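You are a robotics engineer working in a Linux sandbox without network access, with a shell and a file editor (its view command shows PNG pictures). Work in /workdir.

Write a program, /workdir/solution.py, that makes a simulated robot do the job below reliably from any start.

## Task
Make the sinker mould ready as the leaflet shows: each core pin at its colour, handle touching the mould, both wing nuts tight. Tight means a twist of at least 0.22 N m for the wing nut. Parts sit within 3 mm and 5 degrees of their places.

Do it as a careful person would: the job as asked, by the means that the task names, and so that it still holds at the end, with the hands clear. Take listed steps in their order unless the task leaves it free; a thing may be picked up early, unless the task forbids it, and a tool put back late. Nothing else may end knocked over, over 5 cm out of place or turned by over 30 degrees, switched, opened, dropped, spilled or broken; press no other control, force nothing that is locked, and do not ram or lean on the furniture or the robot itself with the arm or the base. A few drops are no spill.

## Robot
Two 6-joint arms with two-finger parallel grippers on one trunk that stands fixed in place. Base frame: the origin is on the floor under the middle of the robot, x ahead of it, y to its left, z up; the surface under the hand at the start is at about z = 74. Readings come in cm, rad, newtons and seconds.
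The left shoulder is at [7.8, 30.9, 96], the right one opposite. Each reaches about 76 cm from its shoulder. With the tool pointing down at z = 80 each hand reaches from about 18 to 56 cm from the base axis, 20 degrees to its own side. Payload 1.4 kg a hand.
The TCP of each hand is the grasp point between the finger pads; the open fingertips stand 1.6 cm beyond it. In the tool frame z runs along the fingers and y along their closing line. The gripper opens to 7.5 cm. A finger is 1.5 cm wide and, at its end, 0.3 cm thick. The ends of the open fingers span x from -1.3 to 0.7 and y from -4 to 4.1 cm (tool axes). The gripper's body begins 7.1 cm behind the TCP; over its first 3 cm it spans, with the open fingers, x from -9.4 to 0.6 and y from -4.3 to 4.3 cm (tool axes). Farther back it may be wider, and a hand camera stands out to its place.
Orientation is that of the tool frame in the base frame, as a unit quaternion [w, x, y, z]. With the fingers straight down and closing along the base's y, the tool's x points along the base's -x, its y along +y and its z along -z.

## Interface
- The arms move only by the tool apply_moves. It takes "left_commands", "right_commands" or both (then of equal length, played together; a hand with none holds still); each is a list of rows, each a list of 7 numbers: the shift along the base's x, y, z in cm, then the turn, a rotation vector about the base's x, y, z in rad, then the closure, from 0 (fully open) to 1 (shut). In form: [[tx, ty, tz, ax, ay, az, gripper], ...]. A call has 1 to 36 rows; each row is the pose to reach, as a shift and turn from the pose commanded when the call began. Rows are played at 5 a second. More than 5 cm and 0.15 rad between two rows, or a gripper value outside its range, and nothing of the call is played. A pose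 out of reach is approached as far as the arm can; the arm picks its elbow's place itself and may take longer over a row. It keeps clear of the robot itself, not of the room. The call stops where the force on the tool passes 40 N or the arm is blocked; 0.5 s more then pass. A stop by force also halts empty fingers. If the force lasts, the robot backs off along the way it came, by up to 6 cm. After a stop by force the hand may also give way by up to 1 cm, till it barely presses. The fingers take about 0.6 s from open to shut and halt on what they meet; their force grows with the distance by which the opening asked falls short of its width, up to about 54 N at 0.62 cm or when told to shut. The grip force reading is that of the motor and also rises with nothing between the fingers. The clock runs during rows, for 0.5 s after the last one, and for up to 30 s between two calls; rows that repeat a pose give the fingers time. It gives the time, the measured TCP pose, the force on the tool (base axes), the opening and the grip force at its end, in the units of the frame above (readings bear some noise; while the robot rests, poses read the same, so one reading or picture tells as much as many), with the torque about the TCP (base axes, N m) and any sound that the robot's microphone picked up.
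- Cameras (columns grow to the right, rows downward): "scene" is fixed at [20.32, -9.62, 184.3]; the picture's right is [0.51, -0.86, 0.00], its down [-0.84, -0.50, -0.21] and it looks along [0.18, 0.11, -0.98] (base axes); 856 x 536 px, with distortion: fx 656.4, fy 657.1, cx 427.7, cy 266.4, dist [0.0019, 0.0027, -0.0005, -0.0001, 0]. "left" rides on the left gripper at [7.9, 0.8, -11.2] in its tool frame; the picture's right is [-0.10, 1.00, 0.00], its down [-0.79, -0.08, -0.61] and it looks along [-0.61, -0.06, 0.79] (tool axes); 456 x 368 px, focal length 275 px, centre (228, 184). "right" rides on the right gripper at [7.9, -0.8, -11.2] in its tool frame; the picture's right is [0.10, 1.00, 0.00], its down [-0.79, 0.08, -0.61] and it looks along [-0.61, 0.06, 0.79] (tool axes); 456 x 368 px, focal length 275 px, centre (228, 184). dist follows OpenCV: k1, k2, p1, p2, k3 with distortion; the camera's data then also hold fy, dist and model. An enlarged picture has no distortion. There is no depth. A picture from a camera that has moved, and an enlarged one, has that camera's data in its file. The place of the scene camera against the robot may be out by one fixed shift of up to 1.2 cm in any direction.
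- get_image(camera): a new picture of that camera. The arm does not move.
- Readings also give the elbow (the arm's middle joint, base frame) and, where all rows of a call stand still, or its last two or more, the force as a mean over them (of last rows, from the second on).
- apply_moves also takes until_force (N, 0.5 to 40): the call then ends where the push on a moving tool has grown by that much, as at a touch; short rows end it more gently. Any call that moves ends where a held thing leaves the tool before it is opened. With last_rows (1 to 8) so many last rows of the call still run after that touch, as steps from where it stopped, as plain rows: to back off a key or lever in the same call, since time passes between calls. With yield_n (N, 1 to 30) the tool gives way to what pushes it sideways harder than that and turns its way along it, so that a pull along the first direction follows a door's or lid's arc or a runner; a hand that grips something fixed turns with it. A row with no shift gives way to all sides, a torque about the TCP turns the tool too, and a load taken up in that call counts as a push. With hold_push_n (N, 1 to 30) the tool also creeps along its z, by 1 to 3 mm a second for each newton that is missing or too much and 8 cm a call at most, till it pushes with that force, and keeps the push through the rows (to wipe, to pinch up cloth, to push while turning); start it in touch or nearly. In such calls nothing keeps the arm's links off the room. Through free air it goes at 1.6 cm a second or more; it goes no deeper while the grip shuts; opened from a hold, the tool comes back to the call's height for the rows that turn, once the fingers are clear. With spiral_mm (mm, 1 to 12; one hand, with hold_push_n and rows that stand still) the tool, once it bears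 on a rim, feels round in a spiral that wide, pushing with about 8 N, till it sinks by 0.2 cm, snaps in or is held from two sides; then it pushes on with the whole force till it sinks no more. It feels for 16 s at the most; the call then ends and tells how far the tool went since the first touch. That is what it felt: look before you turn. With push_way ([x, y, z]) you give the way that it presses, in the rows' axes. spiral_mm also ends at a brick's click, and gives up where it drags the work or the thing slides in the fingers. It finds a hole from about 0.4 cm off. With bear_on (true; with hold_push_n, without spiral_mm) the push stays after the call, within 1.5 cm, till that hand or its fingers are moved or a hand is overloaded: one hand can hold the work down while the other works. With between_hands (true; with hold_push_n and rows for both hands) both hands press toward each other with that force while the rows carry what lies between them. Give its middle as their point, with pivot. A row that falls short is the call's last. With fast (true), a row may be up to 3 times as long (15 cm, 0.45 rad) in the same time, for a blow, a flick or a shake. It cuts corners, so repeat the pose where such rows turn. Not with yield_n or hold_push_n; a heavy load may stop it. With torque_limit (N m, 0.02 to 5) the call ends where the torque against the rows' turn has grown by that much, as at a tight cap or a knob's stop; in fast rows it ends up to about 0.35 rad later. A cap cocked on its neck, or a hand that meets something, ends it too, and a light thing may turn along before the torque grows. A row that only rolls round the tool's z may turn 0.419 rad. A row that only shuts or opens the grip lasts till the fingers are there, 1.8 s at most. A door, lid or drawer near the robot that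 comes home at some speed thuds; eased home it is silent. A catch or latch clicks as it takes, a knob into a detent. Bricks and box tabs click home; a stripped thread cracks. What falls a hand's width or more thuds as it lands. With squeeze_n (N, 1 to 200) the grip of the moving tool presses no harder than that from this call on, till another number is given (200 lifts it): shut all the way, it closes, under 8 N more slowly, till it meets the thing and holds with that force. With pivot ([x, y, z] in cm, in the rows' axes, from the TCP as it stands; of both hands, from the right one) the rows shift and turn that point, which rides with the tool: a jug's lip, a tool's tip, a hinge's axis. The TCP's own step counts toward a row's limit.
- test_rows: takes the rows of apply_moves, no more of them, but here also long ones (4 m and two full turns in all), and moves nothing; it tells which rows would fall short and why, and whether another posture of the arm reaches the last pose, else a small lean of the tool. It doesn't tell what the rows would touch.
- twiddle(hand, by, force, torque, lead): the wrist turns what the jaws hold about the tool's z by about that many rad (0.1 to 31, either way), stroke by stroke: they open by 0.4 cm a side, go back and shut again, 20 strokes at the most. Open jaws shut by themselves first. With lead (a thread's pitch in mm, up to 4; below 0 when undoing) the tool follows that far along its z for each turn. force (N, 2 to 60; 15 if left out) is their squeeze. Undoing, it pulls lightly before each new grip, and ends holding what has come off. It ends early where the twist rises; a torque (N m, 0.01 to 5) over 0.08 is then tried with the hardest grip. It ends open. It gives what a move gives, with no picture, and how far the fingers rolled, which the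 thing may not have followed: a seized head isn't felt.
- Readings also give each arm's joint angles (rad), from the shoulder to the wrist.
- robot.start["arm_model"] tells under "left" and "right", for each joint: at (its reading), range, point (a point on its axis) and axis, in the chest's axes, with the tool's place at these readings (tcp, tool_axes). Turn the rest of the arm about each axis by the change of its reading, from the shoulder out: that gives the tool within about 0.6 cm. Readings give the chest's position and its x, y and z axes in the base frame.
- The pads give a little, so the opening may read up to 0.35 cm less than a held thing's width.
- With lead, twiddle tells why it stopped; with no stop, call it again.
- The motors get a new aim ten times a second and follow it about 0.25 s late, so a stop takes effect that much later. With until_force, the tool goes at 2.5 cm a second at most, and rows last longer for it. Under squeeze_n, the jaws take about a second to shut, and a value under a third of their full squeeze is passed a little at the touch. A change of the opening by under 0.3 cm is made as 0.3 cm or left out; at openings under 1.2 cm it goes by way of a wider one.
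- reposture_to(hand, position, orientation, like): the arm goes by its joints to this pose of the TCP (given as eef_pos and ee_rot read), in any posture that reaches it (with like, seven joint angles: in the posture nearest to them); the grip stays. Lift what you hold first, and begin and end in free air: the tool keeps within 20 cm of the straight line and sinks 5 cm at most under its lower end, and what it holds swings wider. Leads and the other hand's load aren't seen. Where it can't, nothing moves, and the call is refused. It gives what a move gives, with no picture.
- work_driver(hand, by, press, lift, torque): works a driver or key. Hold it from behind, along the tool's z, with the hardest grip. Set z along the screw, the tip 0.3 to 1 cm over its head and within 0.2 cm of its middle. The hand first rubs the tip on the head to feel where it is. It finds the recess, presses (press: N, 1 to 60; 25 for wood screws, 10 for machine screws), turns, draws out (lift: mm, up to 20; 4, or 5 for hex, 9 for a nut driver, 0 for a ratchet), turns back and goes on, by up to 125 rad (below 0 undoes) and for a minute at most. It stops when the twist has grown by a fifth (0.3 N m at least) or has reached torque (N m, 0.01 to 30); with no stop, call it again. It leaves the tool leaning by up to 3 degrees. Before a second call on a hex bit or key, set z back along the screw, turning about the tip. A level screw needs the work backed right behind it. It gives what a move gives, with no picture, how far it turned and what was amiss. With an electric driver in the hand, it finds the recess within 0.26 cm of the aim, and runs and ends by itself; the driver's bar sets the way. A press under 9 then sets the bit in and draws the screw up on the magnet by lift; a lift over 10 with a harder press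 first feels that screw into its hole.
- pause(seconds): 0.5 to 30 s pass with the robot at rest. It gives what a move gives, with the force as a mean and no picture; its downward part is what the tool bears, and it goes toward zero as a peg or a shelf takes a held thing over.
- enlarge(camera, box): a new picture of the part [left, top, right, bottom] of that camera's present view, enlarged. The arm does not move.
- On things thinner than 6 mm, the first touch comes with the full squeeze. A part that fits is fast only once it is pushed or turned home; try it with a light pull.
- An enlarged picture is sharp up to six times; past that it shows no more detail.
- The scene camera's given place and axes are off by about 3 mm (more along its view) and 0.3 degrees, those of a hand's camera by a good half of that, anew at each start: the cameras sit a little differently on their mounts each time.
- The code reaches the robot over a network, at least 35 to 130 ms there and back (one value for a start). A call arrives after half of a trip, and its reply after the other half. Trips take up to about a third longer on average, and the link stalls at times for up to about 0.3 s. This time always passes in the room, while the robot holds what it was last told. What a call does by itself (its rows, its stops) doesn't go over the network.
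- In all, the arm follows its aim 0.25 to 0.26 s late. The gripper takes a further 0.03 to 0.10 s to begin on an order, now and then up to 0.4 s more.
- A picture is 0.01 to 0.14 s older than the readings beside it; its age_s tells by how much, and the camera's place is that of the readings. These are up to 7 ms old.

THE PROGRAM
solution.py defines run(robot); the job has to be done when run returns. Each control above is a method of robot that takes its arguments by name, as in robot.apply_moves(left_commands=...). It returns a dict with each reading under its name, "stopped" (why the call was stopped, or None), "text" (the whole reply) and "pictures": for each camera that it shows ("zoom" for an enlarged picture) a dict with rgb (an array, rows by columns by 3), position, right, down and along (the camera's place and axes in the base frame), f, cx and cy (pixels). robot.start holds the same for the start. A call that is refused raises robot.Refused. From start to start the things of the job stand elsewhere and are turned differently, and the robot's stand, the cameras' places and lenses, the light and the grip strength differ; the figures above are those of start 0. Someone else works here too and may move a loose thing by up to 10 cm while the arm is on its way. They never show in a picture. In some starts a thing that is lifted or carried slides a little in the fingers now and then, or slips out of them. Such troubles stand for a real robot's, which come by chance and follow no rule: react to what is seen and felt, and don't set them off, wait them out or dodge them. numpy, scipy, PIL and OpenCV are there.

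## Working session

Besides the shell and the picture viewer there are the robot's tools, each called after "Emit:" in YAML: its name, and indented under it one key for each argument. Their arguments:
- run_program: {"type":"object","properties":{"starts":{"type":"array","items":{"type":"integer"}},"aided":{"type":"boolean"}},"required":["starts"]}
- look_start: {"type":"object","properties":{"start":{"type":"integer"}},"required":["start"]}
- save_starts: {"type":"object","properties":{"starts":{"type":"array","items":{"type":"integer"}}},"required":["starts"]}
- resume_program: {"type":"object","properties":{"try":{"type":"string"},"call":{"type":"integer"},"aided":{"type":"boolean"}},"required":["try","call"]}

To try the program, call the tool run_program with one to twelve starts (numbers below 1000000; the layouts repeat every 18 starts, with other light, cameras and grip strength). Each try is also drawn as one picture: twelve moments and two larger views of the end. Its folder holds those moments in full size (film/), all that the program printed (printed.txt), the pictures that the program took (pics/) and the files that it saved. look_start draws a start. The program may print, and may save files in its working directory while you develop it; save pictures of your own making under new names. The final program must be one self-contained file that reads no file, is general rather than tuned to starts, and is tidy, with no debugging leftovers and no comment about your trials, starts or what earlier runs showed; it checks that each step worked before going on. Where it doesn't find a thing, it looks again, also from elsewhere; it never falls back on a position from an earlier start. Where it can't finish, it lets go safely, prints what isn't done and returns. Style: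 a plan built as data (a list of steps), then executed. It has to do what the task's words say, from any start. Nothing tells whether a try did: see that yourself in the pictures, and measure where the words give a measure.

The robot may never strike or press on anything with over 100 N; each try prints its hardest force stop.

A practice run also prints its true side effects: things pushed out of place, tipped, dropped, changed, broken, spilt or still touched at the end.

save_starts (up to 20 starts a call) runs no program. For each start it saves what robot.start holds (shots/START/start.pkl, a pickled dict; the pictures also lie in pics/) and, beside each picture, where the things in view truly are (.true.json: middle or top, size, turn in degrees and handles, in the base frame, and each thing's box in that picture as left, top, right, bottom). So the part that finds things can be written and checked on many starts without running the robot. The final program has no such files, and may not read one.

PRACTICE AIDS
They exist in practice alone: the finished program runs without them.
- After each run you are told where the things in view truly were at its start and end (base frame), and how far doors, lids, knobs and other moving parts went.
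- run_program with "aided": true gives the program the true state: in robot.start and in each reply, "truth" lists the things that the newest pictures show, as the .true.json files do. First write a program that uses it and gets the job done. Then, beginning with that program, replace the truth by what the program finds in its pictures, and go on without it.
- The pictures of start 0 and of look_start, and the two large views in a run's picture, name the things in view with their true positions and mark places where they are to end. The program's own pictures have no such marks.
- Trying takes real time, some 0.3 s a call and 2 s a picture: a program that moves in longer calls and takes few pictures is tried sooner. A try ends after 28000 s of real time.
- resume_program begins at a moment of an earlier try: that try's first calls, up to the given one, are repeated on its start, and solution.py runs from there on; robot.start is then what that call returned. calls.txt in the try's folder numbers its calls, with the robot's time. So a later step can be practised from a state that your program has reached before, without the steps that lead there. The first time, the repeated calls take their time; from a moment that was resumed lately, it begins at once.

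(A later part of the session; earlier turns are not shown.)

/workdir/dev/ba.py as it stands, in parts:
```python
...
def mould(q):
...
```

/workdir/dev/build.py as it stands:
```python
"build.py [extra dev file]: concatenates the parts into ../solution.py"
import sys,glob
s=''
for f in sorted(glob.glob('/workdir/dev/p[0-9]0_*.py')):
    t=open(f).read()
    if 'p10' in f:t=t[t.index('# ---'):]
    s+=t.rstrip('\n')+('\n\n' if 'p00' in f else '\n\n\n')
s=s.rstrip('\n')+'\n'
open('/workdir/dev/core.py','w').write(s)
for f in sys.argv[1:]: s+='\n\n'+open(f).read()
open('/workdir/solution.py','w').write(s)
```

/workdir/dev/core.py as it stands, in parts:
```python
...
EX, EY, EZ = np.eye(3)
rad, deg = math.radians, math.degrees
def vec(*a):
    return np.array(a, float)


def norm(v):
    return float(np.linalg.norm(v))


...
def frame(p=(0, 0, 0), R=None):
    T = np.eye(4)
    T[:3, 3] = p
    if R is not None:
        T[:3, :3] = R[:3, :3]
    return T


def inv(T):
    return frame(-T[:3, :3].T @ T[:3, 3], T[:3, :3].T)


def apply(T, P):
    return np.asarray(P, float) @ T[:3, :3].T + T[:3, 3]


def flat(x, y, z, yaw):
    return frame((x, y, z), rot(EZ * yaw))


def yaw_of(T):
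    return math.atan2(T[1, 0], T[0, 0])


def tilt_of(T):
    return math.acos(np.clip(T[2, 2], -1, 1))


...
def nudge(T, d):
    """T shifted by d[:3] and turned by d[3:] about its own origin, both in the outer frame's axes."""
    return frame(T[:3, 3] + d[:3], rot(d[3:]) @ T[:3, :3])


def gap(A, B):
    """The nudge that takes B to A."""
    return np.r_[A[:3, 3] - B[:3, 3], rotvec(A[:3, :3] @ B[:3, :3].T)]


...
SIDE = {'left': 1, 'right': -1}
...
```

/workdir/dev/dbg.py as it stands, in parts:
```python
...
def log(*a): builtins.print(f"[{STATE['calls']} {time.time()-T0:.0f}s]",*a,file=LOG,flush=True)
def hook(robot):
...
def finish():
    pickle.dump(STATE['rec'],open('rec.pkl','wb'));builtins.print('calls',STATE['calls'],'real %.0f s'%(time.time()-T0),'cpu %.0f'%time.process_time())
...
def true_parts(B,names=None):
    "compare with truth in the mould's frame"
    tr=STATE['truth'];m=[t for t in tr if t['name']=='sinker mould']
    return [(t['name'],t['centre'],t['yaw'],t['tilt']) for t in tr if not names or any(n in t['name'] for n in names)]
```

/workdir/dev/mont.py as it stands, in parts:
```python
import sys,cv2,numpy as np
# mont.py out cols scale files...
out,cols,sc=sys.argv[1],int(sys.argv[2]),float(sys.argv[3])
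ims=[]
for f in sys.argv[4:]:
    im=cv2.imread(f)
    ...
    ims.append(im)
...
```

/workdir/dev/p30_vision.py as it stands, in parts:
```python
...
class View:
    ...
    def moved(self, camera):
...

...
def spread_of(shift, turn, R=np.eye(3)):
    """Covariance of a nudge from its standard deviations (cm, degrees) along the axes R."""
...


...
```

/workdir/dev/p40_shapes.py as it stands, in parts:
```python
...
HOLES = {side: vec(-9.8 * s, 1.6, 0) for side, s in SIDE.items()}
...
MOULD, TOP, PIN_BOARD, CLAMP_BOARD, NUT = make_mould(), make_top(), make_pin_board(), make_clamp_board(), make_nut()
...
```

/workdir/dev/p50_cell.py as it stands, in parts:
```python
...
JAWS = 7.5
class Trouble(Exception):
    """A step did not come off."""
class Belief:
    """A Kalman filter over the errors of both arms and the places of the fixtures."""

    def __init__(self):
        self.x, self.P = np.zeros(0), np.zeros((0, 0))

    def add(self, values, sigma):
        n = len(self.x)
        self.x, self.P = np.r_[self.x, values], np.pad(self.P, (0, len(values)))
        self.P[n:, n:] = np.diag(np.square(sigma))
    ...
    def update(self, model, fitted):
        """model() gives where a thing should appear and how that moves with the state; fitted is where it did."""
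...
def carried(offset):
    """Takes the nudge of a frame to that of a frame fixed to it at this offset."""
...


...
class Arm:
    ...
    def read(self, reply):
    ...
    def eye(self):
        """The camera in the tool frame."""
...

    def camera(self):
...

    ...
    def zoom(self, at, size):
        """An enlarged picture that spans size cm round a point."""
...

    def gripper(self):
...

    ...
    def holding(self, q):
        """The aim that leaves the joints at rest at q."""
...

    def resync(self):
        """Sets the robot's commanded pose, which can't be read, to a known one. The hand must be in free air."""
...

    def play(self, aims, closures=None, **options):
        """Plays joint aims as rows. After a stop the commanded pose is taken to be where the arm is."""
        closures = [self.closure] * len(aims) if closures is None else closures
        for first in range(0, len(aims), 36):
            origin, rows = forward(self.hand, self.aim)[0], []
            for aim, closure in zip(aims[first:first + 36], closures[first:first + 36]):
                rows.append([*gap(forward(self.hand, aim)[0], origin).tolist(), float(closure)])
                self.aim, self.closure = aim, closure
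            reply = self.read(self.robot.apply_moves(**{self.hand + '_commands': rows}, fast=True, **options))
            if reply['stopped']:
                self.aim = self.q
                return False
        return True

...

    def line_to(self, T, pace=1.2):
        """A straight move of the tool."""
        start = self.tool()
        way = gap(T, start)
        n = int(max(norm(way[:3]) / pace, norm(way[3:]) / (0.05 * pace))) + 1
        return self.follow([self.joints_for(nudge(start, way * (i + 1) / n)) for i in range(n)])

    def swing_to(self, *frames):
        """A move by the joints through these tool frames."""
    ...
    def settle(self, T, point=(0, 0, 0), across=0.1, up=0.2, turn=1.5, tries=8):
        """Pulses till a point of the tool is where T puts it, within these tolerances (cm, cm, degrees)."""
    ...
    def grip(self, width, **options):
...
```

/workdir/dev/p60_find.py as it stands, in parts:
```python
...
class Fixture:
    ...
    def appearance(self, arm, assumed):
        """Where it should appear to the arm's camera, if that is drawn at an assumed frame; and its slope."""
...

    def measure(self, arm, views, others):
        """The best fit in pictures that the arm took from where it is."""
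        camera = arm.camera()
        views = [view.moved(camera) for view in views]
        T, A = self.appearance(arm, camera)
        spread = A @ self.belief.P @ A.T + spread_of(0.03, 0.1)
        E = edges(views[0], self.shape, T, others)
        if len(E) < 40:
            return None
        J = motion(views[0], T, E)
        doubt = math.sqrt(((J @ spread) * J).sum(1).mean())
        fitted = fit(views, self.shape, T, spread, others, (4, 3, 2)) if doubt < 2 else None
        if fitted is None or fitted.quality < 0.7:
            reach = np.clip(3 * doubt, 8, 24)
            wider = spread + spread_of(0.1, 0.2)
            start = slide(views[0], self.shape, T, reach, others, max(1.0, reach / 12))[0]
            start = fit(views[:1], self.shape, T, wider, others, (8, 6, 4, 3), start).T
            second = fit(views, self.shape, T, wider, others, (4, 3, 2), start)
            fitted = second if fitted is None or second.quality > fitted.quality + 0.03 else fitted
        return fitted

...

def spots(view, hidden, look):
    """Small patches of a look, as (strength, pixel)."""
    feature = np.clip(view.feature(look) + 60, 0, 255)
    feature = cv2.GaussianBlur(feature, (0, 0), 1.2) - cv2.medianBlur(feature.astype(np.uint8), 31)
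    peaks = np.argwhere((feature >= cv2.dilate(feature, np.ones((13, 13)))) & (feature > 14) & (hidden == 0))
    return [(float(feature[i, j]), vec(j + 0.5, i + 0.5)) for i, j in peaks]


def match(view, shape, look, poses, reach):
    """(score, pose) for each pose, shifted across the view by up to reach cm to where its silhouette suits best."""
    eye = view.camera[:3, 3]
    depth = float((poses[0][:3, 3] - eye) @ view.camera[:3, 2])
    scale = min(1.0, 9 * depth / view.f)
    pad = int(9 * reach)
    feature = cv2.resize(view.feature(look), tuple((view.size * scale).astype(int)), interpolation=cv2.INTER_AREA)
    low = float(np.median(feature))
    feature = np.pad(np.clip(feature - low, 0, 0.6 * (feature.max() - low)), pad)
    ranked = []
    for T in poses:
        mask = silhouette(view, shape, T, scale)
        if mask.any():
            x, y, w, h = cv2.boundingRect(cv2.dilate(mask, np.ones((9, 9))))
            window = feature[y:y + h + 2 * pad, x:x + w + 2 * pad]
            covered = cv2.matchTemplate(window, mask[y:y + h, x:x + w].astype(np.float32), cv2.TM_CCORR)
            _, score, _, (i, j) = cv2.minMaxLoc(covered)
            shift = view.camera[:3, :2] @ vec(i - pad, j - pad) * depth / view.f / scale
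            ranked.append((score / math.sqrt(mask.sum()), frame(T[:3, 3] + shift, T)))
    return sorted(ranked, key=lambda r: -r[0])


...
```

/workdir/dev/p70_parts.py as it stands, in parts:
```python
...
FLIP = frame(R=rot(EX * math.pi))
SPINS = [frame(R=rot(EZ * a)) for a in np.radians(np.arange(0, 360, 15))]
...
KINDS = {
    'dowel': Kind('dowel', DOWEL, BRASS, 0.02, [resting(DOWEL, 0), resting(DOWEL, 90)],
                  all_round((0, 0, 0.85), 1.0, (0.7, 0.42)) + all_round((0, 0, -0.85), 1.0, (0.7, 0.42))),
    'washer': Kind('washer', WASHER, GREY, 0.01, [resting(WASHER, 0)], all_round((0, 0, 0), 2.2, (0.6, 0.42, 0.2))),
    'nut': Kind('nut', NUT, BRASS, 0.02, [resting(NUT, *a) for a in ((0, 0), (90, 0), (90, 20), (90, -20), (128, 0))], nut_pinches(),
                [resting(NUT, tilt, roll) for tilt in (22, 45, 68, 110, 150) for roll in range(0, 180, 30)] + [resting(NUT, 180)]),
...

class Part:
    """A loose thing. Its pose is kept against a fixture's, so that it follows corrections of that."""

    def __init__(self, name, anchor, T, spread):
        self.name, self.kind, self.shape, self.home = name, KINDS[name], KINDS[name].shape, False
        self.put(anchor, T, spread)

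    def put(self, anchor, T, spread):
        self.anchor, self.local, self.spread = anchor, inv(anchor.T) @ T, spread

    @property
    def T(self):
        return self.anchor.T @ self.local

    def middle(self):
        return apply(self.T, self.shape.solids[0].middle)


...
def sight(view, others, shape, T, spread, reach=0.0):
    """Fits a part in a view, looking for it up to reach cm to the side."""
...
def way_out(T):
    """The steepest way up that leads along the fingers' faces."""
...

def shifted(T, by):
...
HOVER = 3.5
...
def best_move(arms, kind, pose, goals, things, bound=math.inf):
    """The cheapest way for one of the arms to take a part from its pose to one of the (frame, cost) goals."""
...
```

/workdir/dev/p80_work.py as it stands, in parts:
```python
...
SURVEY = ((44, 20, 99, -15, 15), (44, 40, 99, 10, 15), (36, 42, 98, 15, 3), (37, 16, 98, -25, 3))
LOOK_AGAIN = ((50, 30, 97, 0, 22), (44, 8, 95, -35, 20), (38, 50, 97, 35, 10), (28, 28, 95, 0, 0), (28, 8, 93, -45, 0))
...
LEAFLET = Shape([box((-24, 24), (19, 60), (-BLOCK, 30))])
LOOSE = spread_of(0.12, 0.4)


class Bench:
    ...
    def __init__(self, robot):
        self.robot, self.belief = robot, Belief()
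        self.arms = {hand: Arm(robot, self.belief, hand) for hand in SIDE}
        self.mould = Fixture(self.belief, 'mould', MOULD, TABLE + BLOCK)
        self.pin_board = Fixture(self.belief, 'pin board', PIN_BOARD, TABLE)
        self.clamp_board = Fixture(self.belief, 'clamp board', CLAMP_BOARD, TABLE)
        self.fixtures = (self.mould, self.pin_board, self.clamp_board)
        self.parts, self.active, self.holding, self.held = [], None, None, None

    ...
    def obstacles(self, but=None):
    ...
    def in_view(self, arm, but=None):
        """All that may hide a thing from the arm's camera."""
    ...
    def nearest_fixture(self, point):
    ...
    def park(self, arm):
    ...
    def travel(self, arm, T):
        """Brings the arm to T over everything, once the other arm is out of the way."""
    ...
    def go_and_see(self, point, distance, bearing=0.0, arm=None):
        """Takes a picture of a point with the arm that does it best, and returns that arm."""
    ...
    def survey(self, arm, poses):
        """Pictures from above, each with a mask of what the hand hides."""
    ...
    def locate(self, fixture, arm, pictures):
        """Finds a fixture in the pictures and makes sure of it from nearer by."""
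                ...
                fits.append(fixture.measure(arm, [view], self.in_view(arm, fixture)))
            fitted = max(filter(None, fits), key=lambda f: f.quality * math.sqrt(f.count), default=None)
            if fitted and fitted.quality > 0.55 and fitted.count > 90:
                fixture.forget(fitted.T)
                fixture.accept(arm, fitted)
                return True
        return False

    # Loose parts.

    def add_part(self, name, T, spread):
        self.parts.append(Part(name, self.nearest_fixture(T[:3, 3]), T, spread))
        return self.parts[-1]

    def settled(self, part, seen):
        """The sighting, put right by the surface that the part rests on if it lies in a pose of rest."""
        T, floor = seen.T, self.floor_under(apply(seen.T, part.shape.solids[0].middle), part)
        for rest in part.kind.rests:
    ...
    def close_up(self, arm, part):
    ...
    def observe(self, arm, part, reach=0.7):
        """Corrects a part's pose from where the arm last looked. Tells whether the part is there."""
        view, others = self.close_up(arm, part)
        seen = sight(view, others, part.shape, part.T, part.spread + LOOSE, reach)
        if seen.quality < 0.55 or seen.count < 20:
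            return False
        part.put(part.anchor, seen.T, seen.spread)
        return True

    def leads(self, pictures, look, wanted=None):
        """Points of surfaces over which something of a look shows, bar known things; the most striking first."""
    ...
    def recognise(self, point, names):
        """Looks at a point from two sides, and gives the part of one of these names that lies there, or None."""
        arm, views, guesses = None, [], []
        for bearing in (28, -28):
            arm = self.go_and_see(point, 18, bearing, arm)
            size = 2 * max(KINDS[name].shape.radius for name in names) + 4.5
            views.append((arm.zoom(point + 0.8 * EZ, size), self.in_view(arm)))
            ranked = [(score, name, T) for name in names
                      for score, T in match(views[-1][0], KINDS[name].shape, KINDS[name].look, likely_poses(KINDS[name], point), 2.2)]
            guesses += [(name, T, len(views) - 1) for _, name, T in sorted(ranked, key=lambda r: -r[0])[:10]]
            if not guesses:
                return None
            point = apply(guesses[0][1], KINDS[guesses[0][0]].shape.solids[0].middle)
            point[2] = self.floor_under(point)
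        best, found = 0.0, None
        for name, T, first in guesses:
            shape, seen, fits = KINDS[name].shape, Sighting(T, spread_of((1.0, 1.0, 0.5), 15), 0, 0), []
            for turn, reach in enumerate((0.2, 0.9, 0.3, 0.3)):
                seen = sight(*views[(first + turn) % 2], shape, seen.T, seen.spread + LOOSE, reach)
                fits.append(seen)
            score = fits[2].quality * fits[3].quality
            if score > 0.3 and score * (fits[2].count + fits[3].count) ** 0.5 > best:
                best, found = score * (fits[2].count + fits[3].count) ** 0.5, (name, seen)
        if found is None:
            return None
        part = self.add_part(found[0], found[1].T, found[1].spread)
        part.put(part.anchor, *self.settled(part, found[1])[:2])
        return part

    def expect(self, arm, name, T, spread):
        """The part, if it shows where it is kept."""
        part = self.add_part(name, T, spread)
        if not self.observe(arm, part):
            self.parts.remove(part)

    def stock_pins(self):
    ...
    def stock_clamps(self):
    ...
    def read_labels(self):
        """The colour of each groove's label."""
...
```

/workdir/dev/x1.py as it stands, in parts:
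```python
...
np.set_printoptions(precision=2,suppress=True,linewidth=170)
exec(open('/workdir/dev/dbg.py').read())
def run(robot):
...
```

View /tmp/m.png

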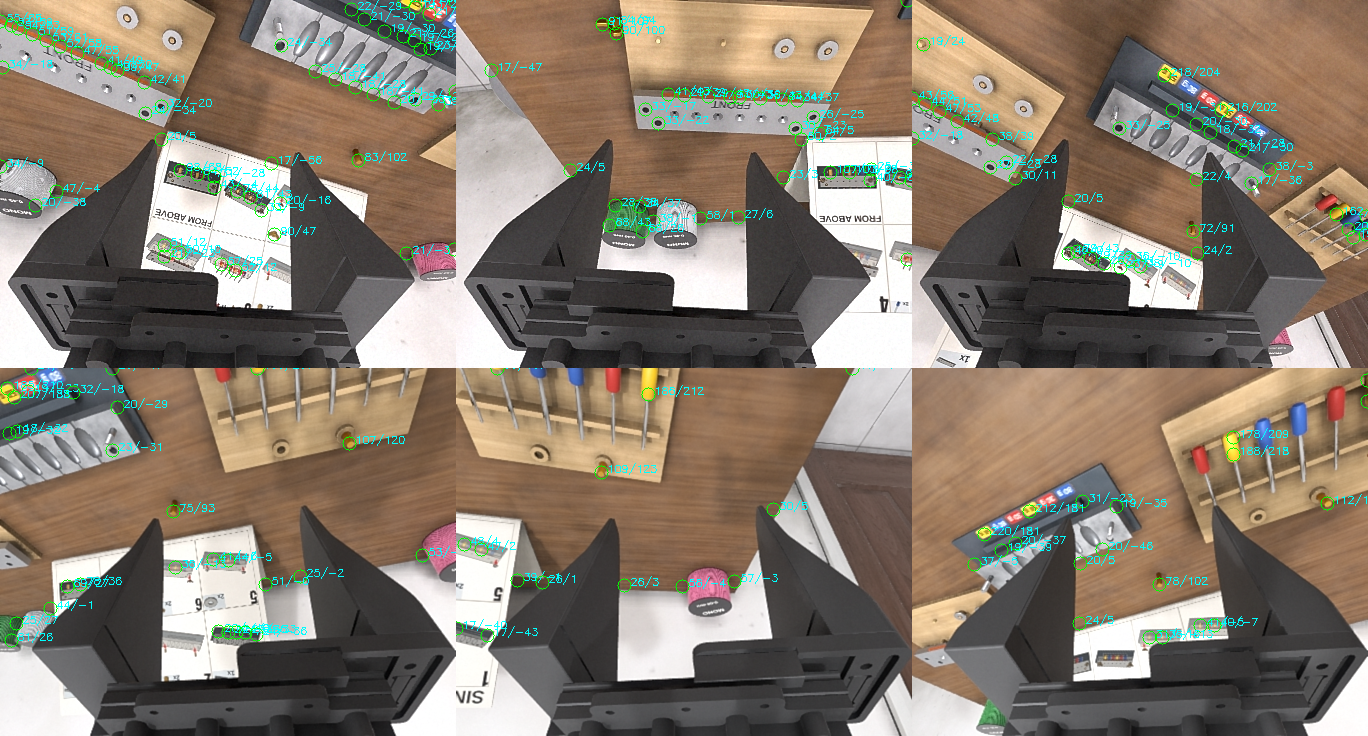

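```bash
cd /workdir/dev; cat > ed.py <<'E'
def sub(f,a,b,n=1):
    f='/workdir/dev/'+f;s=open(f).read();assert a in s,(f,a);open(f,'w').write(s.replace(a,b,n))
def cut(f,a,b,new):
    "replace from a up to (not including) b"
    f='/workdir/dev/'+f;s=open(f).read();i=s.index(a);j=s.index(b,i+1) if b else len(s);open(f,'w').write(s[:i]+new+s[j:])
E
python - <<'E'
from ed import *
cut('p60_find.py','def spots','def match','''def spots(view, hidden, look):
    """Small patches of a look, as (strength, pixel)."""
    feature = np.clip(view.feature(look) + 60, 0, 255)
    feature = cv2.GaussianBlur(feature, (0, 0), 1.2) - np.maximum(cv2.medianBlur(feature.astype(np.uint8), 31), 60)
    peaks = np.argwhere((feature >= cv2.dilate(feature, np.ones((13, 13)))) & (feature > 24) & (hidden == 0))
    return [(float(feature[i, j]), vec(j + 0.5, i + 0.5)) for i, j in peaks]


''')
sub('p60_find.py','''    def measure(self, arm, views, others):''','''    def doubt(self, arm, point):
        """How unsure the camera's pose against this fixture is, as the spread of a thing at a point."""
        T, A = self.appearance(arm, arm.camera())
        A = carried(point - T[:3, 3]) @ A
        return A @ self.belief.P @ A.T + spread_of(0.04, 0.2)

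    def measure(self, arm, views, others):''')
sub('p80_work.py','\nLOOSE = spread_of(0.12, 0.4)','')
sub('p80_work.py','part.spread + LOOSE, reach)','part.spread + part.anchor.doubt(arm, part.middle()), reach)')
sub('p80_work.py','''        part.put(part.anchor, seen.T, seen.spread)
        return True''','''        part.put(part.anchor, *self.settled(part, seen)[:2])
        return True''')
sub('p80_work.py','''            views.append((arm.zoom(point + 0.8 * EZ, size), self.in_view(arm)))
''','''            views.append((arm.zoom(point + 0.8 * EZ, size), self.in_view(arm)))
''')
sub('p80_work.py','enumerate((0.2, 0.9, 0.3, 0.3))','enumerate((0.2, 1.3, 1.0, 1.0))')
sub('p80_work.py','seen.spread + LOOSE, reach)','seen.spread + spread_of(0.15, 0.5), reach)')
sub('p80_work.py','''    def expect(self, arm''','''    def loose(self, name):
        return [part for part in self.parts if part.name == name and not part.home]

    def hunt(self, name, count, near):
        """Searches the bench, beginning near a point, till so many loose parts of this name are known."""
        look = KINDS[name].look
        names = [other for other in KINDS if KINDS[other].look is look and sum(p.name == other for p in self.parts) < STOCK[other]]
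        for poses in (SURVEY, LOOK_AGAIN):
            for arm in sorted(self.arms.values(), key=lambda a: -SIDE[a.hand] * near[1]):
                for point in self.leads(self.survey(arm, poses), look)[:5] if len(self.loose(name)) < count else []:
                    if all(norm((point - p.middle())[:2]) > 2 for p in self.parts if p.kind.look is look):
                        self.recognise(point, names)
                    if len(self.loose(name)) >= count:
                        return
        if len(self.loose(name)) < count:
            raise Trouble('a %s could not be found' % name)

    def expect(self, arm''')
sub('p70_parts.py','''

class Part:''','''
STOCK = {name: 1 if name == 'top' else 2 for name in KINDS}


class Part:''')
sub('p80_work.py','''    # Loose parts.
''','''    def calibrate(self, arm, fixture):
        """Looks at a fixture from several sides."""
        for x, distance, bearing in ((0, 30, 40), (6, 19, 0), (0, 26, -40), (-6, 19, 10)):
            self.go_and_see(apply(fixture.T, (x, 0, 0)), distance, bearing, arm)

    # Loose parts.
''')
sub('p50_cell.py','''rows}, fast=True, **options))''','''rows}, fast='hold_push_n' not in options, **options))''')
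open('p90_hands.py','w').write('''# ---------------------------------------------------------------- picking up and putting down

class Lost(Trouble):
    """A part is not where it was thought to be."""


SLIP = spread_of((0.3, 0.03, 0.3), (1.5, 9, 3))


class Hands(Bench):
    """Moves parts about."""

    def plan_move(self, part, goals, arms=None):
        return best_move(arms or list(self.arms.values()), part.kind, part.T, goals, self.obstacles(part))

    def pick(self, part, move):
        """Takes the part as the move says, and lifts it."""
        arm, held = move.arm, inv(move.pick) @ part.T
        out = way_out(move.pick)
        clear = (apply(part.T, part.shape.points) @ out).max() - (apply(move.pick, arm.gripper()[0].points) @ out).min() + 0.4
        arm.closure = 1 - move.opening / JAWS
        self.travel(arm, shifted(move.pick, max(HOVER, clear + 1) * out))
        for height in (clear, 0.25, None):
            self.look(arm)
            if not self.observe(arm, part, 0.9 if height == clear else 0.3):
                raise Lost('the %s is not where it was' % part.name)
            target = part.T @ inv(held)
            if height is not None:
                arm.line_to(shifted(target, height * out), 0.8)
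            if height != 0.25:
                arm.settle(shifted(target, (height or 0) * out), (0, 0, 1), 0.1, 0.3 if height else 0.1, 2.5)
        arm.grip(0)
        if not -0.45 < arm.width - move.width < 0.25:
            width = arm.width
            self.let_go(arm, move.opening)
            raise Lost('the fingers closed to %.1f cm on the %s' % (width, part.name))
        self.holding, self.held = part, self.gripped(inv(arm.tool()) @ part.T, held)
        self.play = spread_of((0.08, 0.03, 0.08), (1, 3, 2))
        arm.payload = part.kind.mass
        arm.line_to(shifted(arm.tool(), HOVER * EZ), 0.7, free=False)
        self.look(arm)
        self.check_hold(arm)

    @staticmethod
    def gripped(before, planned):
        """Where the closing fingers bring a part: it keeps its place along their faces."""
        miss = gap(before, planned)
        return nudge(planned, miss * (1, 0, 1, 0, 1, 0))

    def check_hold(self, arm):
        """Measures how the part sits in the hand."""
        part, tool = self.holding, arm.tool()
        part.put(part.anchor, tool @ self.held, part.spread)
        view, others = self.close_up(arm, part)[0].moved(arm.eye()), [(arm.gripper()[0], np.eye(4))]
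        firm = sight(view, others, part.shape, self.held, self.play + spread_of(0.01, 0.2))
        slid = sight(view, others, part.shape, self.held, self.play + SLIP, 0.8)
        seen = slid if slid.quality > firm.quality + 0.08 else firm
        if seen.quality < 0.4 or arm.width < 0.3:
            raise Lost('the %s has left the fingers' % part.name)
        self.held, self.play = seen.T, seen.spread

    def let_go(self, arm, opening):
        """Opens the fingers and draws them off."""
        if self.holding:
            T = arm.tool() @ self.held
            self.holding.put(self.nearest_fixture(T[:3, 3]), T, spread_of(0.25, 6))
        self.holding, arm.payload = None, 0.0
        arm.aim_here()
        arm.grip(opening)
        arm.line_to(shifted(arm.tool(), HOVER * way_out(arm.tool())), 0.8, free=False)
        arm.resync()

    def bring(self, arm, goal, tip, heights, across=0.06, turn=1.5):
        """Brings the part to hang at these heights over its goal on the mould, measuring afresh at each.

        tip is the point of the goal that counts most."""
        self.travel(arm, shifted(self.mould.T @ goal @ inv(self.held), heights[0] * EZ))
        for height in heights[1:]:
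            self.look(arm, (apply(self.mould.T, tip), 9))
            self.check_hold(arm)
            target = shifted(self.mould.T @ goal @ inv(self.held), height * EZ)
            if abs(target[2, 3] - arm.tool()[2, 3]) > 0.5:
                arm.line_to(target, 0.8)
            else:
                arm.settle(target, apply(self.held @ inv(goal), tip), across, 0.15, turn)
''')
sub('p50_cell.py','def line_to(self, T, pace=1.2):','def line_to(self, T, pace=1.2, free=True):')
sub('p50_cell.py','for i in range(n)])\n\n    def swing_to','for i in range(n)], free)\n\n    def swing_to')
sub('p50_cell.py','''    def play(self, aims''','''    def aim_here(self):
        """Takes the strain off the joints."""
        self.play([self.holding(self.q)])

    def play(self, aims''')
E
cat > common.py <<'E'
import pickle,time,traceback
np.set_printoptions(precision=2,suppress=True,linewidth=170)
exec(open('/workdir/dev/dbg.py').read())
def stock(B,right=True):
    for a in B.arms.values(): a.resync();B.park(a)
    for h,F in(('right',(B.mould,B.clamp_board)),('left',(B.pin_board,))):
        a=B.arms[h];P=B.survey(a,SURVEY)
        for f in F:
            ok=B.locate(f,a,P);log(f.name,ok,f.T[:2,3],round(deg(yaw_of(f.T)),1));B.calibrate(a,f)
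        if h=='right': B.labels=B.read_labels();B.stock_clamps()
        else: B.calibrate(a,B.mould);B.stock_pins()
    B.hunt('dowel',2,B.pin_board.T[:3,3]);B.hunt('nut',2,B.clamp_board.T[:3,3])
    for p in B.parts:log(p.name,p.middle().round(1),round(deg(tilt_of(p.T))),round(deg(yaw_of(p.T))))
class Pk(pickle.Pickler):
    def persistent_id(s,o):
        if o is STATE.get('robot'):return 'robot'
        return CONST.get(id(o))
def consts():
    c={'MOULD':MOULD,'PB':PIN_BOARD,'CB':CLAMP_BOARD}
    for k,v in KINDS.items():c['k'+k]=v;c['s'+k]=v.shape
    return c
CONST={id(v):k for k,v in consts().items()}
def save(B,tag=''):
    STATE['robot']=B.robot;V=[(a,a.__dict__.pop('wide',0),a.__dict__.pop('views',0),a.__dict__.pop('reply')) for a in B.arms.values()]
    Pk(open(f"ck{STATE['calls']}.pkl",'wb')).dump((B.__dict__|{'arms':{h:a.__dict__ for h,a in B.arms.items()}},B.active and B.active.hand) if 0 else plain(B));log('CHECKPOINT',tag)
    for a,w,v,r in V:a.wide,a.views,a.reply=w,v,r
def plain(B):
    fx=list(B.fixtures)
    return dict(x=B.belief.x,P=B.belief.P,arms={h:{k:v for k,v in a.__dict__.items() if k not in('robot','belief')} for h,a in B.arms.items()},
      parts=[dict(p.__dict__,anchor=fx.index(p.anchor)) for p in B.parts],active=B.active and B.active.hand,holding=B.holding and B.parts.index(B.holding),
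      rest={k:v for k,v in B.__dict__.items() if k not in('robot','belief','arms','mould','pin_board','clamp_board','fixtures','parts','active','holding')},calls=STATE['calls'])
def load(robot,cls,f):
    class U(pickle.Unpickler):
        def persistent_load(s,k):return consts()[k]
    d=U(open(f,'rb')).load();st=robot.start;robot.start=pickle.load(open('/workdir/shots/0/start.pkl','rb'));B=cls(robot);robot.start=st
    B.belief.x,B.belief.P=d['x'],d['P'];STATE['calls']=d['calls']
    for h,a in B.arms.items():a.__dict__.update(d['arms'][h])
    for f in B.fixtures:f.found=True
    for q in d['parts']:
        p=Part.__new__(Part);p.__dict__.update(q);p.anchor=B.fixtures[q['anchor']];B.parts.append(p)
    B.active=B.arms.get(d['active']);B.holding=None if d['holding'] is None else B.parts[d['holding']];B.__dict__.update(d['rest'])
    return B
def tru(name,B=None,near=None):
    "true centre in the true mould frame"
    tr=STATE['truth'];m=([t for t in tr if t['name']=='sinker mould'] or [t for t in STATE['truth0'] if t['name']=='sinker mould'])[0];M=flat(*m['centre'][:2],77,rad(m['yaw']))@frame((0,2.1,0))
    return [(apply(inv(M),t['centre']).round(2).tolist(),t['tilt'],round(t['yaw']-m['yaw'])) for t in tr if name in t['name'] and norm(apply(inv(M),t['centre']))<16]
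def mv(m): return m and f'{m.arm.hand} cost {m.cost:.1f} lean {deg(tilt_of(m.pick@FLIP)):.0f} w {m.width:.1f} open {m.opening:.1f} rel {m.release:.1f} goal lean {deg(tilt_of(m.goal@inv(inv(m.pick)@m.part)@FLIP)) if 0 else 0}'
def where(B,a): 
    T=inv(B.mould.T)@a.tool()@B.held;return f'{T[:3,3]} z-axis {T[:3,2]} F {a.force}'
E
cat > x2.py <<'E'
exec(open('/workdir/dev/common.py').read())
def run(robot):
  hook(robot)
  try:
    B=Hands(robot);stock(B);save(B,'stock')
    for side in('left','right'):
        G=[frame(HOLES[side]+0.4*EZ)@f@S for f in(np.eye(4),FLIP) for S in SPINS]
        t=time.process_time();ms=[(B.plan_move(p,[(B.mould.T@g,0) for g in G]),p) for p in B.loose('dowel')];log([mv(m) for m,p in ms],time.process_time()-t)
        m,p=min([x for x in ms if x[0]],key=lambda x:x[0].cost);a=m.arm;goal=inv(B.mould.T)@m.goal
        B.pick(p,m);log('picked',a.width,B.held[:3,3])
        B.bring(a,goal,HOLES[side]-EZ*1.0,(3.5,1.5,1.3,1.3));log('over',where(B,a),tru('dowel'));save(B,'over')
        a.play([a.aim]*5,hold_push_n=6,spiral_mm=3,push_way=[0,0,-1]);log('after',where(B,a))
        B.look(a,(apply(B.mould.T,HOLES[side]),9));B.check_hold(a);log('seen',where(B,a),tru('dowel'))
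        B.let_go(a,m.release);B.look(a);B.observe(a,p);log('end',apply(inv(B.mould.T),p.middle()),tru('dowel'));p.home=True
  except Exception: print(traceback.format_exc()[-600:])
  finish()
E
python build.py x2.py; ls ../shots/0
```

```text
pics
start.pkl
```

Emit:
run_program:
  starts: [14]
  aided: true

```text
start 14: the program ran to its end; ended at 307 s after 205 calls; force stops 0; side effects: none; picture: runs/016_start14/film.png
truly, at the start (base frame, cm): sinker mould middle [48.4, -4.5, 77.1], turned -85.0 degrees; blue core pin middle [46.8, 25.4, 76.8], turned -89.0 degrees; red core pin middle [46.7, 29.0, 76.8], turned -89.0 degrees; yellow core pin middle [46.7, 32.6, 76.8], turned -89.0 degrees; red core pin middle [47.0, 14.6, 76.8], turned -89.0 degrees; blue core pin middle [46.9, 21.8, 76.8], turned -89.0 degrees; yellow core pin middle [47.0, 18.2, 76.8], turned -89.0 degrees; brass dowel middle [55.3, 27.7, 76.6], turned 91.0 degrees; brass dowel middle [37.2, 3.1, 75.4], turned 25.0 degrees; mould top middle [55.9, -36.2, 76.9], turned -89.0 degrees; thick washer middle [46.7, -26.3, 76.1], turned 91.0 degrees; thick washer middle [46.8, -31.3, 76.1], turned 91.0 degrees; wing nut middle [45.3, -35.9, 76.2], turned 48.0 degrees; wing nut middle [49.8, -50.7, 75.0], turned -167.0 degrees; pin board middle [48.2, 23.6, 75.5], turned -89.0 degrees; clamp board middle [51.4, -36.2, 75.2], turned -89.0 degrees
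truly, at the end (base frame, cm): sinker mould middle [48.4, -4.5, 77.1], turned -85.0 degrees; blue core pin middle [46.8, 25.4, 76.8], turned -89.0 degrees; red core pin middle [46.7, 29.0, 76.8], turned -89.0 degrees; yellow core pin middle [46.7, 32.6, 76.8], turned -89.0 degrees; red core pin middle [47.0, 14.6, 76.8], turned -89.0 degrees; blue core pin middle [46.9, 21.8, 76.8], turned -89.0 degrees; yellow core pin middle [47.0, 18.2, 76.8], turned -89.0 degrees; brass dowel middle [50.2, 5.9, 77.5], turned 82.0 degrees; brass dowel middle [53.6, -14.0, 78.4], turned 61.0 degrees; mould top middle [55.9, -36.2, 76.9], turned -89.0 degrees; thick washer middle [46.8, -31.3, 76.1], turned 91.0 degrees; wing nut middle [45.3, -35.9, 76.2], turned 48.0 degrees; wing nut middle [49.8, -50.7, 75.0], turned -167.0 degrees; clamp board middle [51.4, -36.2, 75.2], turned -89.0 degrees; leaflet middle [77.6, -8.8, 87.3], turned -99.0 degrees; pin board middle [48.1, 23.6, 75.5], turned -89.0 degrees
calls 205 real 127 s cpu 23
```

```bash
cd /workdir/runs/016_start14; sed -n '/CHECKPOINT stock/,$p' log.txt | cut -c1-330; grep -B16 "CHECKPOINT stock" log.txt | cut -c1-100
```

```text
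[116 73s] CHECKPOINT stock
[116 73s] ['left cost 0.4 lean 16 w 1.0 open 3.4 rel 2.4 goal lean 0', 'left cost 0.4 lean 16 w 1.0 open 3.4 rel 2.4 goal lean 0'] 0.5829732720000003
[119 76s]   fix pin board left q 0.98 n 164 [-0.08  0.32 -0.04] [0.11 0.31 0.18]
[120 76s]   sight q 0.96 n 84 [-0.05  0.06  0.08] [-0.3 -0.  -1.2] sd [0.06 0.01 0.07]
[123 77s]   fix pin board left q 0.98 n 203 [-0.  -0.2 -0. ] [-0.12  0.05 -0.12]
[124 77s]   sight q 0.94 n 83 [ 0.   -0.05 -0.  ] [ 0.1  0.1 -1.5] sd [0.06 0.   0.06]
[126 78s]   fix pin board left q 0.99 n 220 [ 0.    0.03 -0.  ] [0.07 0.05 0.02]
[127 78s]   sight q 0.95 n 86 [ 0.01  0.02 -0.01] [ 0.2  0.1 -0.8] sd [0.07 0.   0.06]
[131 81s]   fix pin board left q 1.00 n 199 [-0.01  0.01 -0.07] [0.03 0.16 0.04]
[132 81s]   sight q 0.94 n 65 [ 0.03 -0.    0.05] [-0.   0.7  0.1] sd [0.04 0.01 0.06]
[132 81s]   sight q 0.90 n 62 [-0.02 -0.01  0.12] [0.  1.  0.5] sd [0.07 0.01 0.12]
[132 81s] picked 0.84 [ 0.34 -0.    1.82]
[135 83s]   fix mould left q 0.97 n 589 [0.22 0.16 0.08] [-0.08 -0.1   0.36]
[136 83s]   sight q 0.89 n 63 [-0.01  0.    0.02] [-0.1  0.   0.1] sd [0.03 0.01 0.06]
[136 83s]   sight q 1.00 n 69 [-0.07  0.    0.12] [-0.1  0.4  1.4] sd [0.07 0.01 0.12]
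[139 84s]   fix mould left q 0.98 n 544 [-0.21 -0.08 -0.07] [ 0.12  0.22 -0.3 ]
[140 85s]   sight q 0.69 n 49 [-0.   -0.01  0.  ] [ 0.3 -0.   0.2] sd [0.05 0.01 0.09]
[140 85s]   sight q 0.68 n 48 [ 0.   -0.01 -0.  ] [ 0.8 -0.1  0. ] sd [0.07 0.01 0.12]
[144 86s]   fix mould left q 0.98 n 508 [-0.05 -0.11  0.1 ] [-0.1   0.   -0.13]
[145 86s]   sight q 0.68 n 48 [ 0.   -0.01 -0.  ] [0.3 0.  0.3] sd [0.05 0.01 0.08]
[145 86s]   sight q 0.69 n 50 [ 0.12  0.01 -0.15] [0.6 1.2 0.8] sd [0.07 0.01 0.12]
[148 88s] over [-9.8   1.57  1.73] z-axis [ 0. -0.  1.] F [-2.5  2.1 -0.5] [([-9.93, 1.48, 1.9], 1, 152), ([-8.55, -12.59, -1.6], 0, 110)]
[148 88s] CHECKPOINT over
[149 95s]   ! apply_moves the left tool went since the first touch: [0.0, 0.0, -0.01]
[149 95s] after [-9.46  2.04  1.09] z-axis [-0.05 -0.07  1.  ] F [-5.9  3.4  8.2]
[151 96s]   fix mould left q 0.99 n 442 [-0.16 -0.04 -0.14] [ 0.06  0.28 -0.19]
[152 96s]   sight q 0.56 n 40 [ 0. -0. -0.] [0.2 0.1 0. ] sd [0.04 0.01 0.07]
[152 96s]   sight q 0.61 n 45 [ 0.1   0.01 -0.12] [-0.1  1.2 -0.5] sd [0.07 0.01 0.12]
[152 96s] seen [-9.49  2.17  1.23] z-axis [-0.05 -0.07  1.  ] F [-5.9  3.4  8.2] [([-9.57, 2.05, 1.4], 6, 152), ([-8.55, -12.59, -1.6], 0, 110)]
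[157 98s]   fix mould left q 0.89 n 373 [ 0.02 -0.14  0.14] [-0.12 -0.12 -0.12]
[158 98s]   sight q 0.03 n 2 [-0.13  0.18 -0.4 ] [-1.1 -2.6 -0. ] sd [0.19 0.11 0.11]
[158 98s] end [-9.49  2.17  1.23] [([-10.2, 0.6, 0.5], 90, 167), ([-8.55, -12.59, -1.6], 0, 110)]
[158 99s] ['right cost 0.3 lean 8 w 1.0 open 3.4 rel 2.4 goal lean 0'] 0.5350972270000014
[161 101s]   fix mould right q 0.89 n 291 [0.05 0.13 0.12] [ 0.24 -0.12 -0.  ]
[162 101s]   sight q 0.96 n 114 [-0.    0.08  0.16] [-0.3  0.2 -2.8] sd [0.03 0.02 0.05]
[165 102s]   fix mould right q 0.85 n 253 [-0.05  0.11  0.  ] [0.12 0.01 0.03]
[166 103s]   sight q 0.90 n 109 [ 0.02 -0.02 -0.02] [ 0.   0.1 -1.1] sd [0.03 0.02 0.05]
[168 103s]   fix mould right q 0.87 n 214 [0.01 0.06 0.03] [ 0.1  -0.02  0.  ]
[169 103s]   sight q 0.94 n 115 [ 0.02 -0.   -0.01] [-0.1  0.  -1.2] sd [0.04 0.02 0.05]
[180 108s]   fix mould right q 0.89 n 268 [-0.07  0.21 -0.06] [0.18 0.07 0.04]
[181 108s]   sight q 0.88 n 48 [-0.06  0.01 -0.02] [ 0.4 -0.7 -0.3] sd [0.04 0.01 0.06]
[181 108s]   sight q 0.88 n 48 [-0.12  0.02  0.08] [ 0.4 -0.2 -0.5] sd [0.08 0.01 0.14]
[181 108s] picked 0.84 [0.08 0.01 1.66]
[184 110s]   fix mould right q 0.93 n 486 [-0.1   0.23 -0.  ] [0.1  0.04 0.16]
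[185 110s]   sight q 0.77 n 43 [-0.01  0.    0.02] [-0.1  0.2  0.1] sd [0.04 0.01 0.06]
[185 110s]   sight q 0.77 n 43 [-0.09  0.01  0.15] [-0.   0.9  0.1] sd [0.08 0.01 0.13]
[188 112s]   fix mould right q 0.93 n 465 [-0.08  0.03 -0.04] [-0.    0.14  0.05]
[189 112s]   sight q 0.85 n 47 [-0.01 -0.    0.02] [-0.   0.1 -0.1] sd [0.04 0.01 0.06]
[189 112s]   sight q 0.86 n 47 [-0.09  0.01  0.14] [-0.   0.7 -0.3] sd [0.08 0.01 0.13]
[193 113s]   fix mould right q 0.93 n 456 [-0.1  -0.   -0.05] [-0.04  0.15  0.24]
[194 114s]   sight q 0.81 n 45 [-0.01  0.    0.02] [0.  0.1 0.1] sd [0.03 0.01 0.06]
[194 114s]   sight q 0.79 n 44 [-0.08  0.01  0.13] [0.1 0.5 0.4] sd [0.08 0.01 0.13]
[195 114s] over [9.8  1.64 1.79] z-axis [-0.01 -0.01  1.  ] F [-2.5 -1.1 -0.5] [([-10.2, 0.6, 0.5], 90, 167), ([10.06, 1.54, 2.0], 1, 147)]
[195 114s] CHECKPOINT over
[196 124s]   ! apply_moves the right tool went since the first touch: [0.02, -0.02, -0.01]
[196 124s] after [9.64 2.18 1.  ] z-axis [ 0.   -0.06  1.  ] F [-12.   -5.3   6. ]
[198 125s]   fix mould right q 0.87 n 421 [-0.11  0.02 -0.08] [0.03 0.15 0.13]
[199 125s]   sight q 0.86 n 48 [-0.01  0.    0.01] [-0.1  0.1 -0. ] sd [0.03 0.01 0.05]
[199 125s]   sight q 0.88 n 49 [-0.07  0.01  0.11] [-0.1  0.6  0.1] sd [0.08 0.01 0.13]
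[199 125s] seen [9.67 2.27 1.07] z-axis [ 0.   -0.06  1.  ] F [-12.   -5.3   6. ] [([-10.2, 0.6, 0.5], 90, 167), ([9.91, 2.15, 1.4], 4, 146)]
[204 127s]   fix mould right q 0.92 n 370 [ 0.04 -0.01  0.04] [ 0.1  -0.06  0.04]
[205 127s]   sight q 0.95 n 95 [0.19 0.06 0.02] [ 0.3  3.5 -0.3] sd [0.05 0.1  0.1 ]
[205 127s] end [9.73 2.39 1.22] [([-10.2, 0.6, 0.5], 90, 167), ([9.92, 2.25, 1.4], 0, 146)]
[112 69s]   fix clamp board right q 0.96 n 75 [-0.11 -0.24 -0.05] [-0.07  0.04 -0.07]
[115 70s]   fix clamp board right q 1.00 n 45 [-0.03 -0.11  0.02] [-0.07  0.   -0.04]
[116 73s] recognise [ 49.4  -50.67  73.95] -> ('nut', array([ 49.87, -50.85,  74.55]), 2, 13) cpu 2.
[116 73s] top [ 56.  -36.3  76.9] 0 -89
[116 73s] washer [ 46.9 -26.4  76.1] 0 -90
[116 73s] washer [ 47.  -31.4  76. ] 0 -89
[116 73s] yellow pin [44.2 32.4 77. ] 91 -89
[116 73s] red pin [44.2 28.9 76.9] 91 -90
[116 73s] blue pin [44.3 25.3 76.9] 90 -90
[116 73s] blue pin [44.3 21.7 76.8] 90 -89
[116 73s] yellow pin [44.3 18.1 76.9] 90 -90
[116 73s] red pin [44.4 14.5 76.9] 91 -90
[116 73s] dowel [56.  27.5 76.5] 0 5
[116 73s] dowel [37.6  3.  75.5] 1 1
[116 73s] nut [ 45.5 -36.1  75.5] 2 -133
[116 73s] nut [ 49.9 -50.9  74.6] 2 13
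[116 73s] CHECKPOINT stock
```

```bash
cd /workdir/runs/016_start14/ov; python /workdir/dev/mont.py /tmp/m.png 3 1 $(ls 0127_* | head -1) $(ls 0145_* | head -1) $(ls 0152_*|head -1) $(ls 0169_*|head -1) $(ls 0194_*|head -1) $(ls 0199_*|head -1) ; python /workdir/dev/mont.py /tmp/m2.png 1 1 $(ls 0144_*|head -1) $(ls 0193_*|head -1); python -c "
import cv2,numpy as np
a=cv2.imread('/tmp/m.png');b=cv2.imread('/tmp/m2.png');b=cv2.copyMakeBorder(b,0,0,0,a.shape[1]-b.shape[1],0);cv2.imwrite('/tmp/m.png',np.vstack([a,b[:368]]))"
```

```text
(no output)
```

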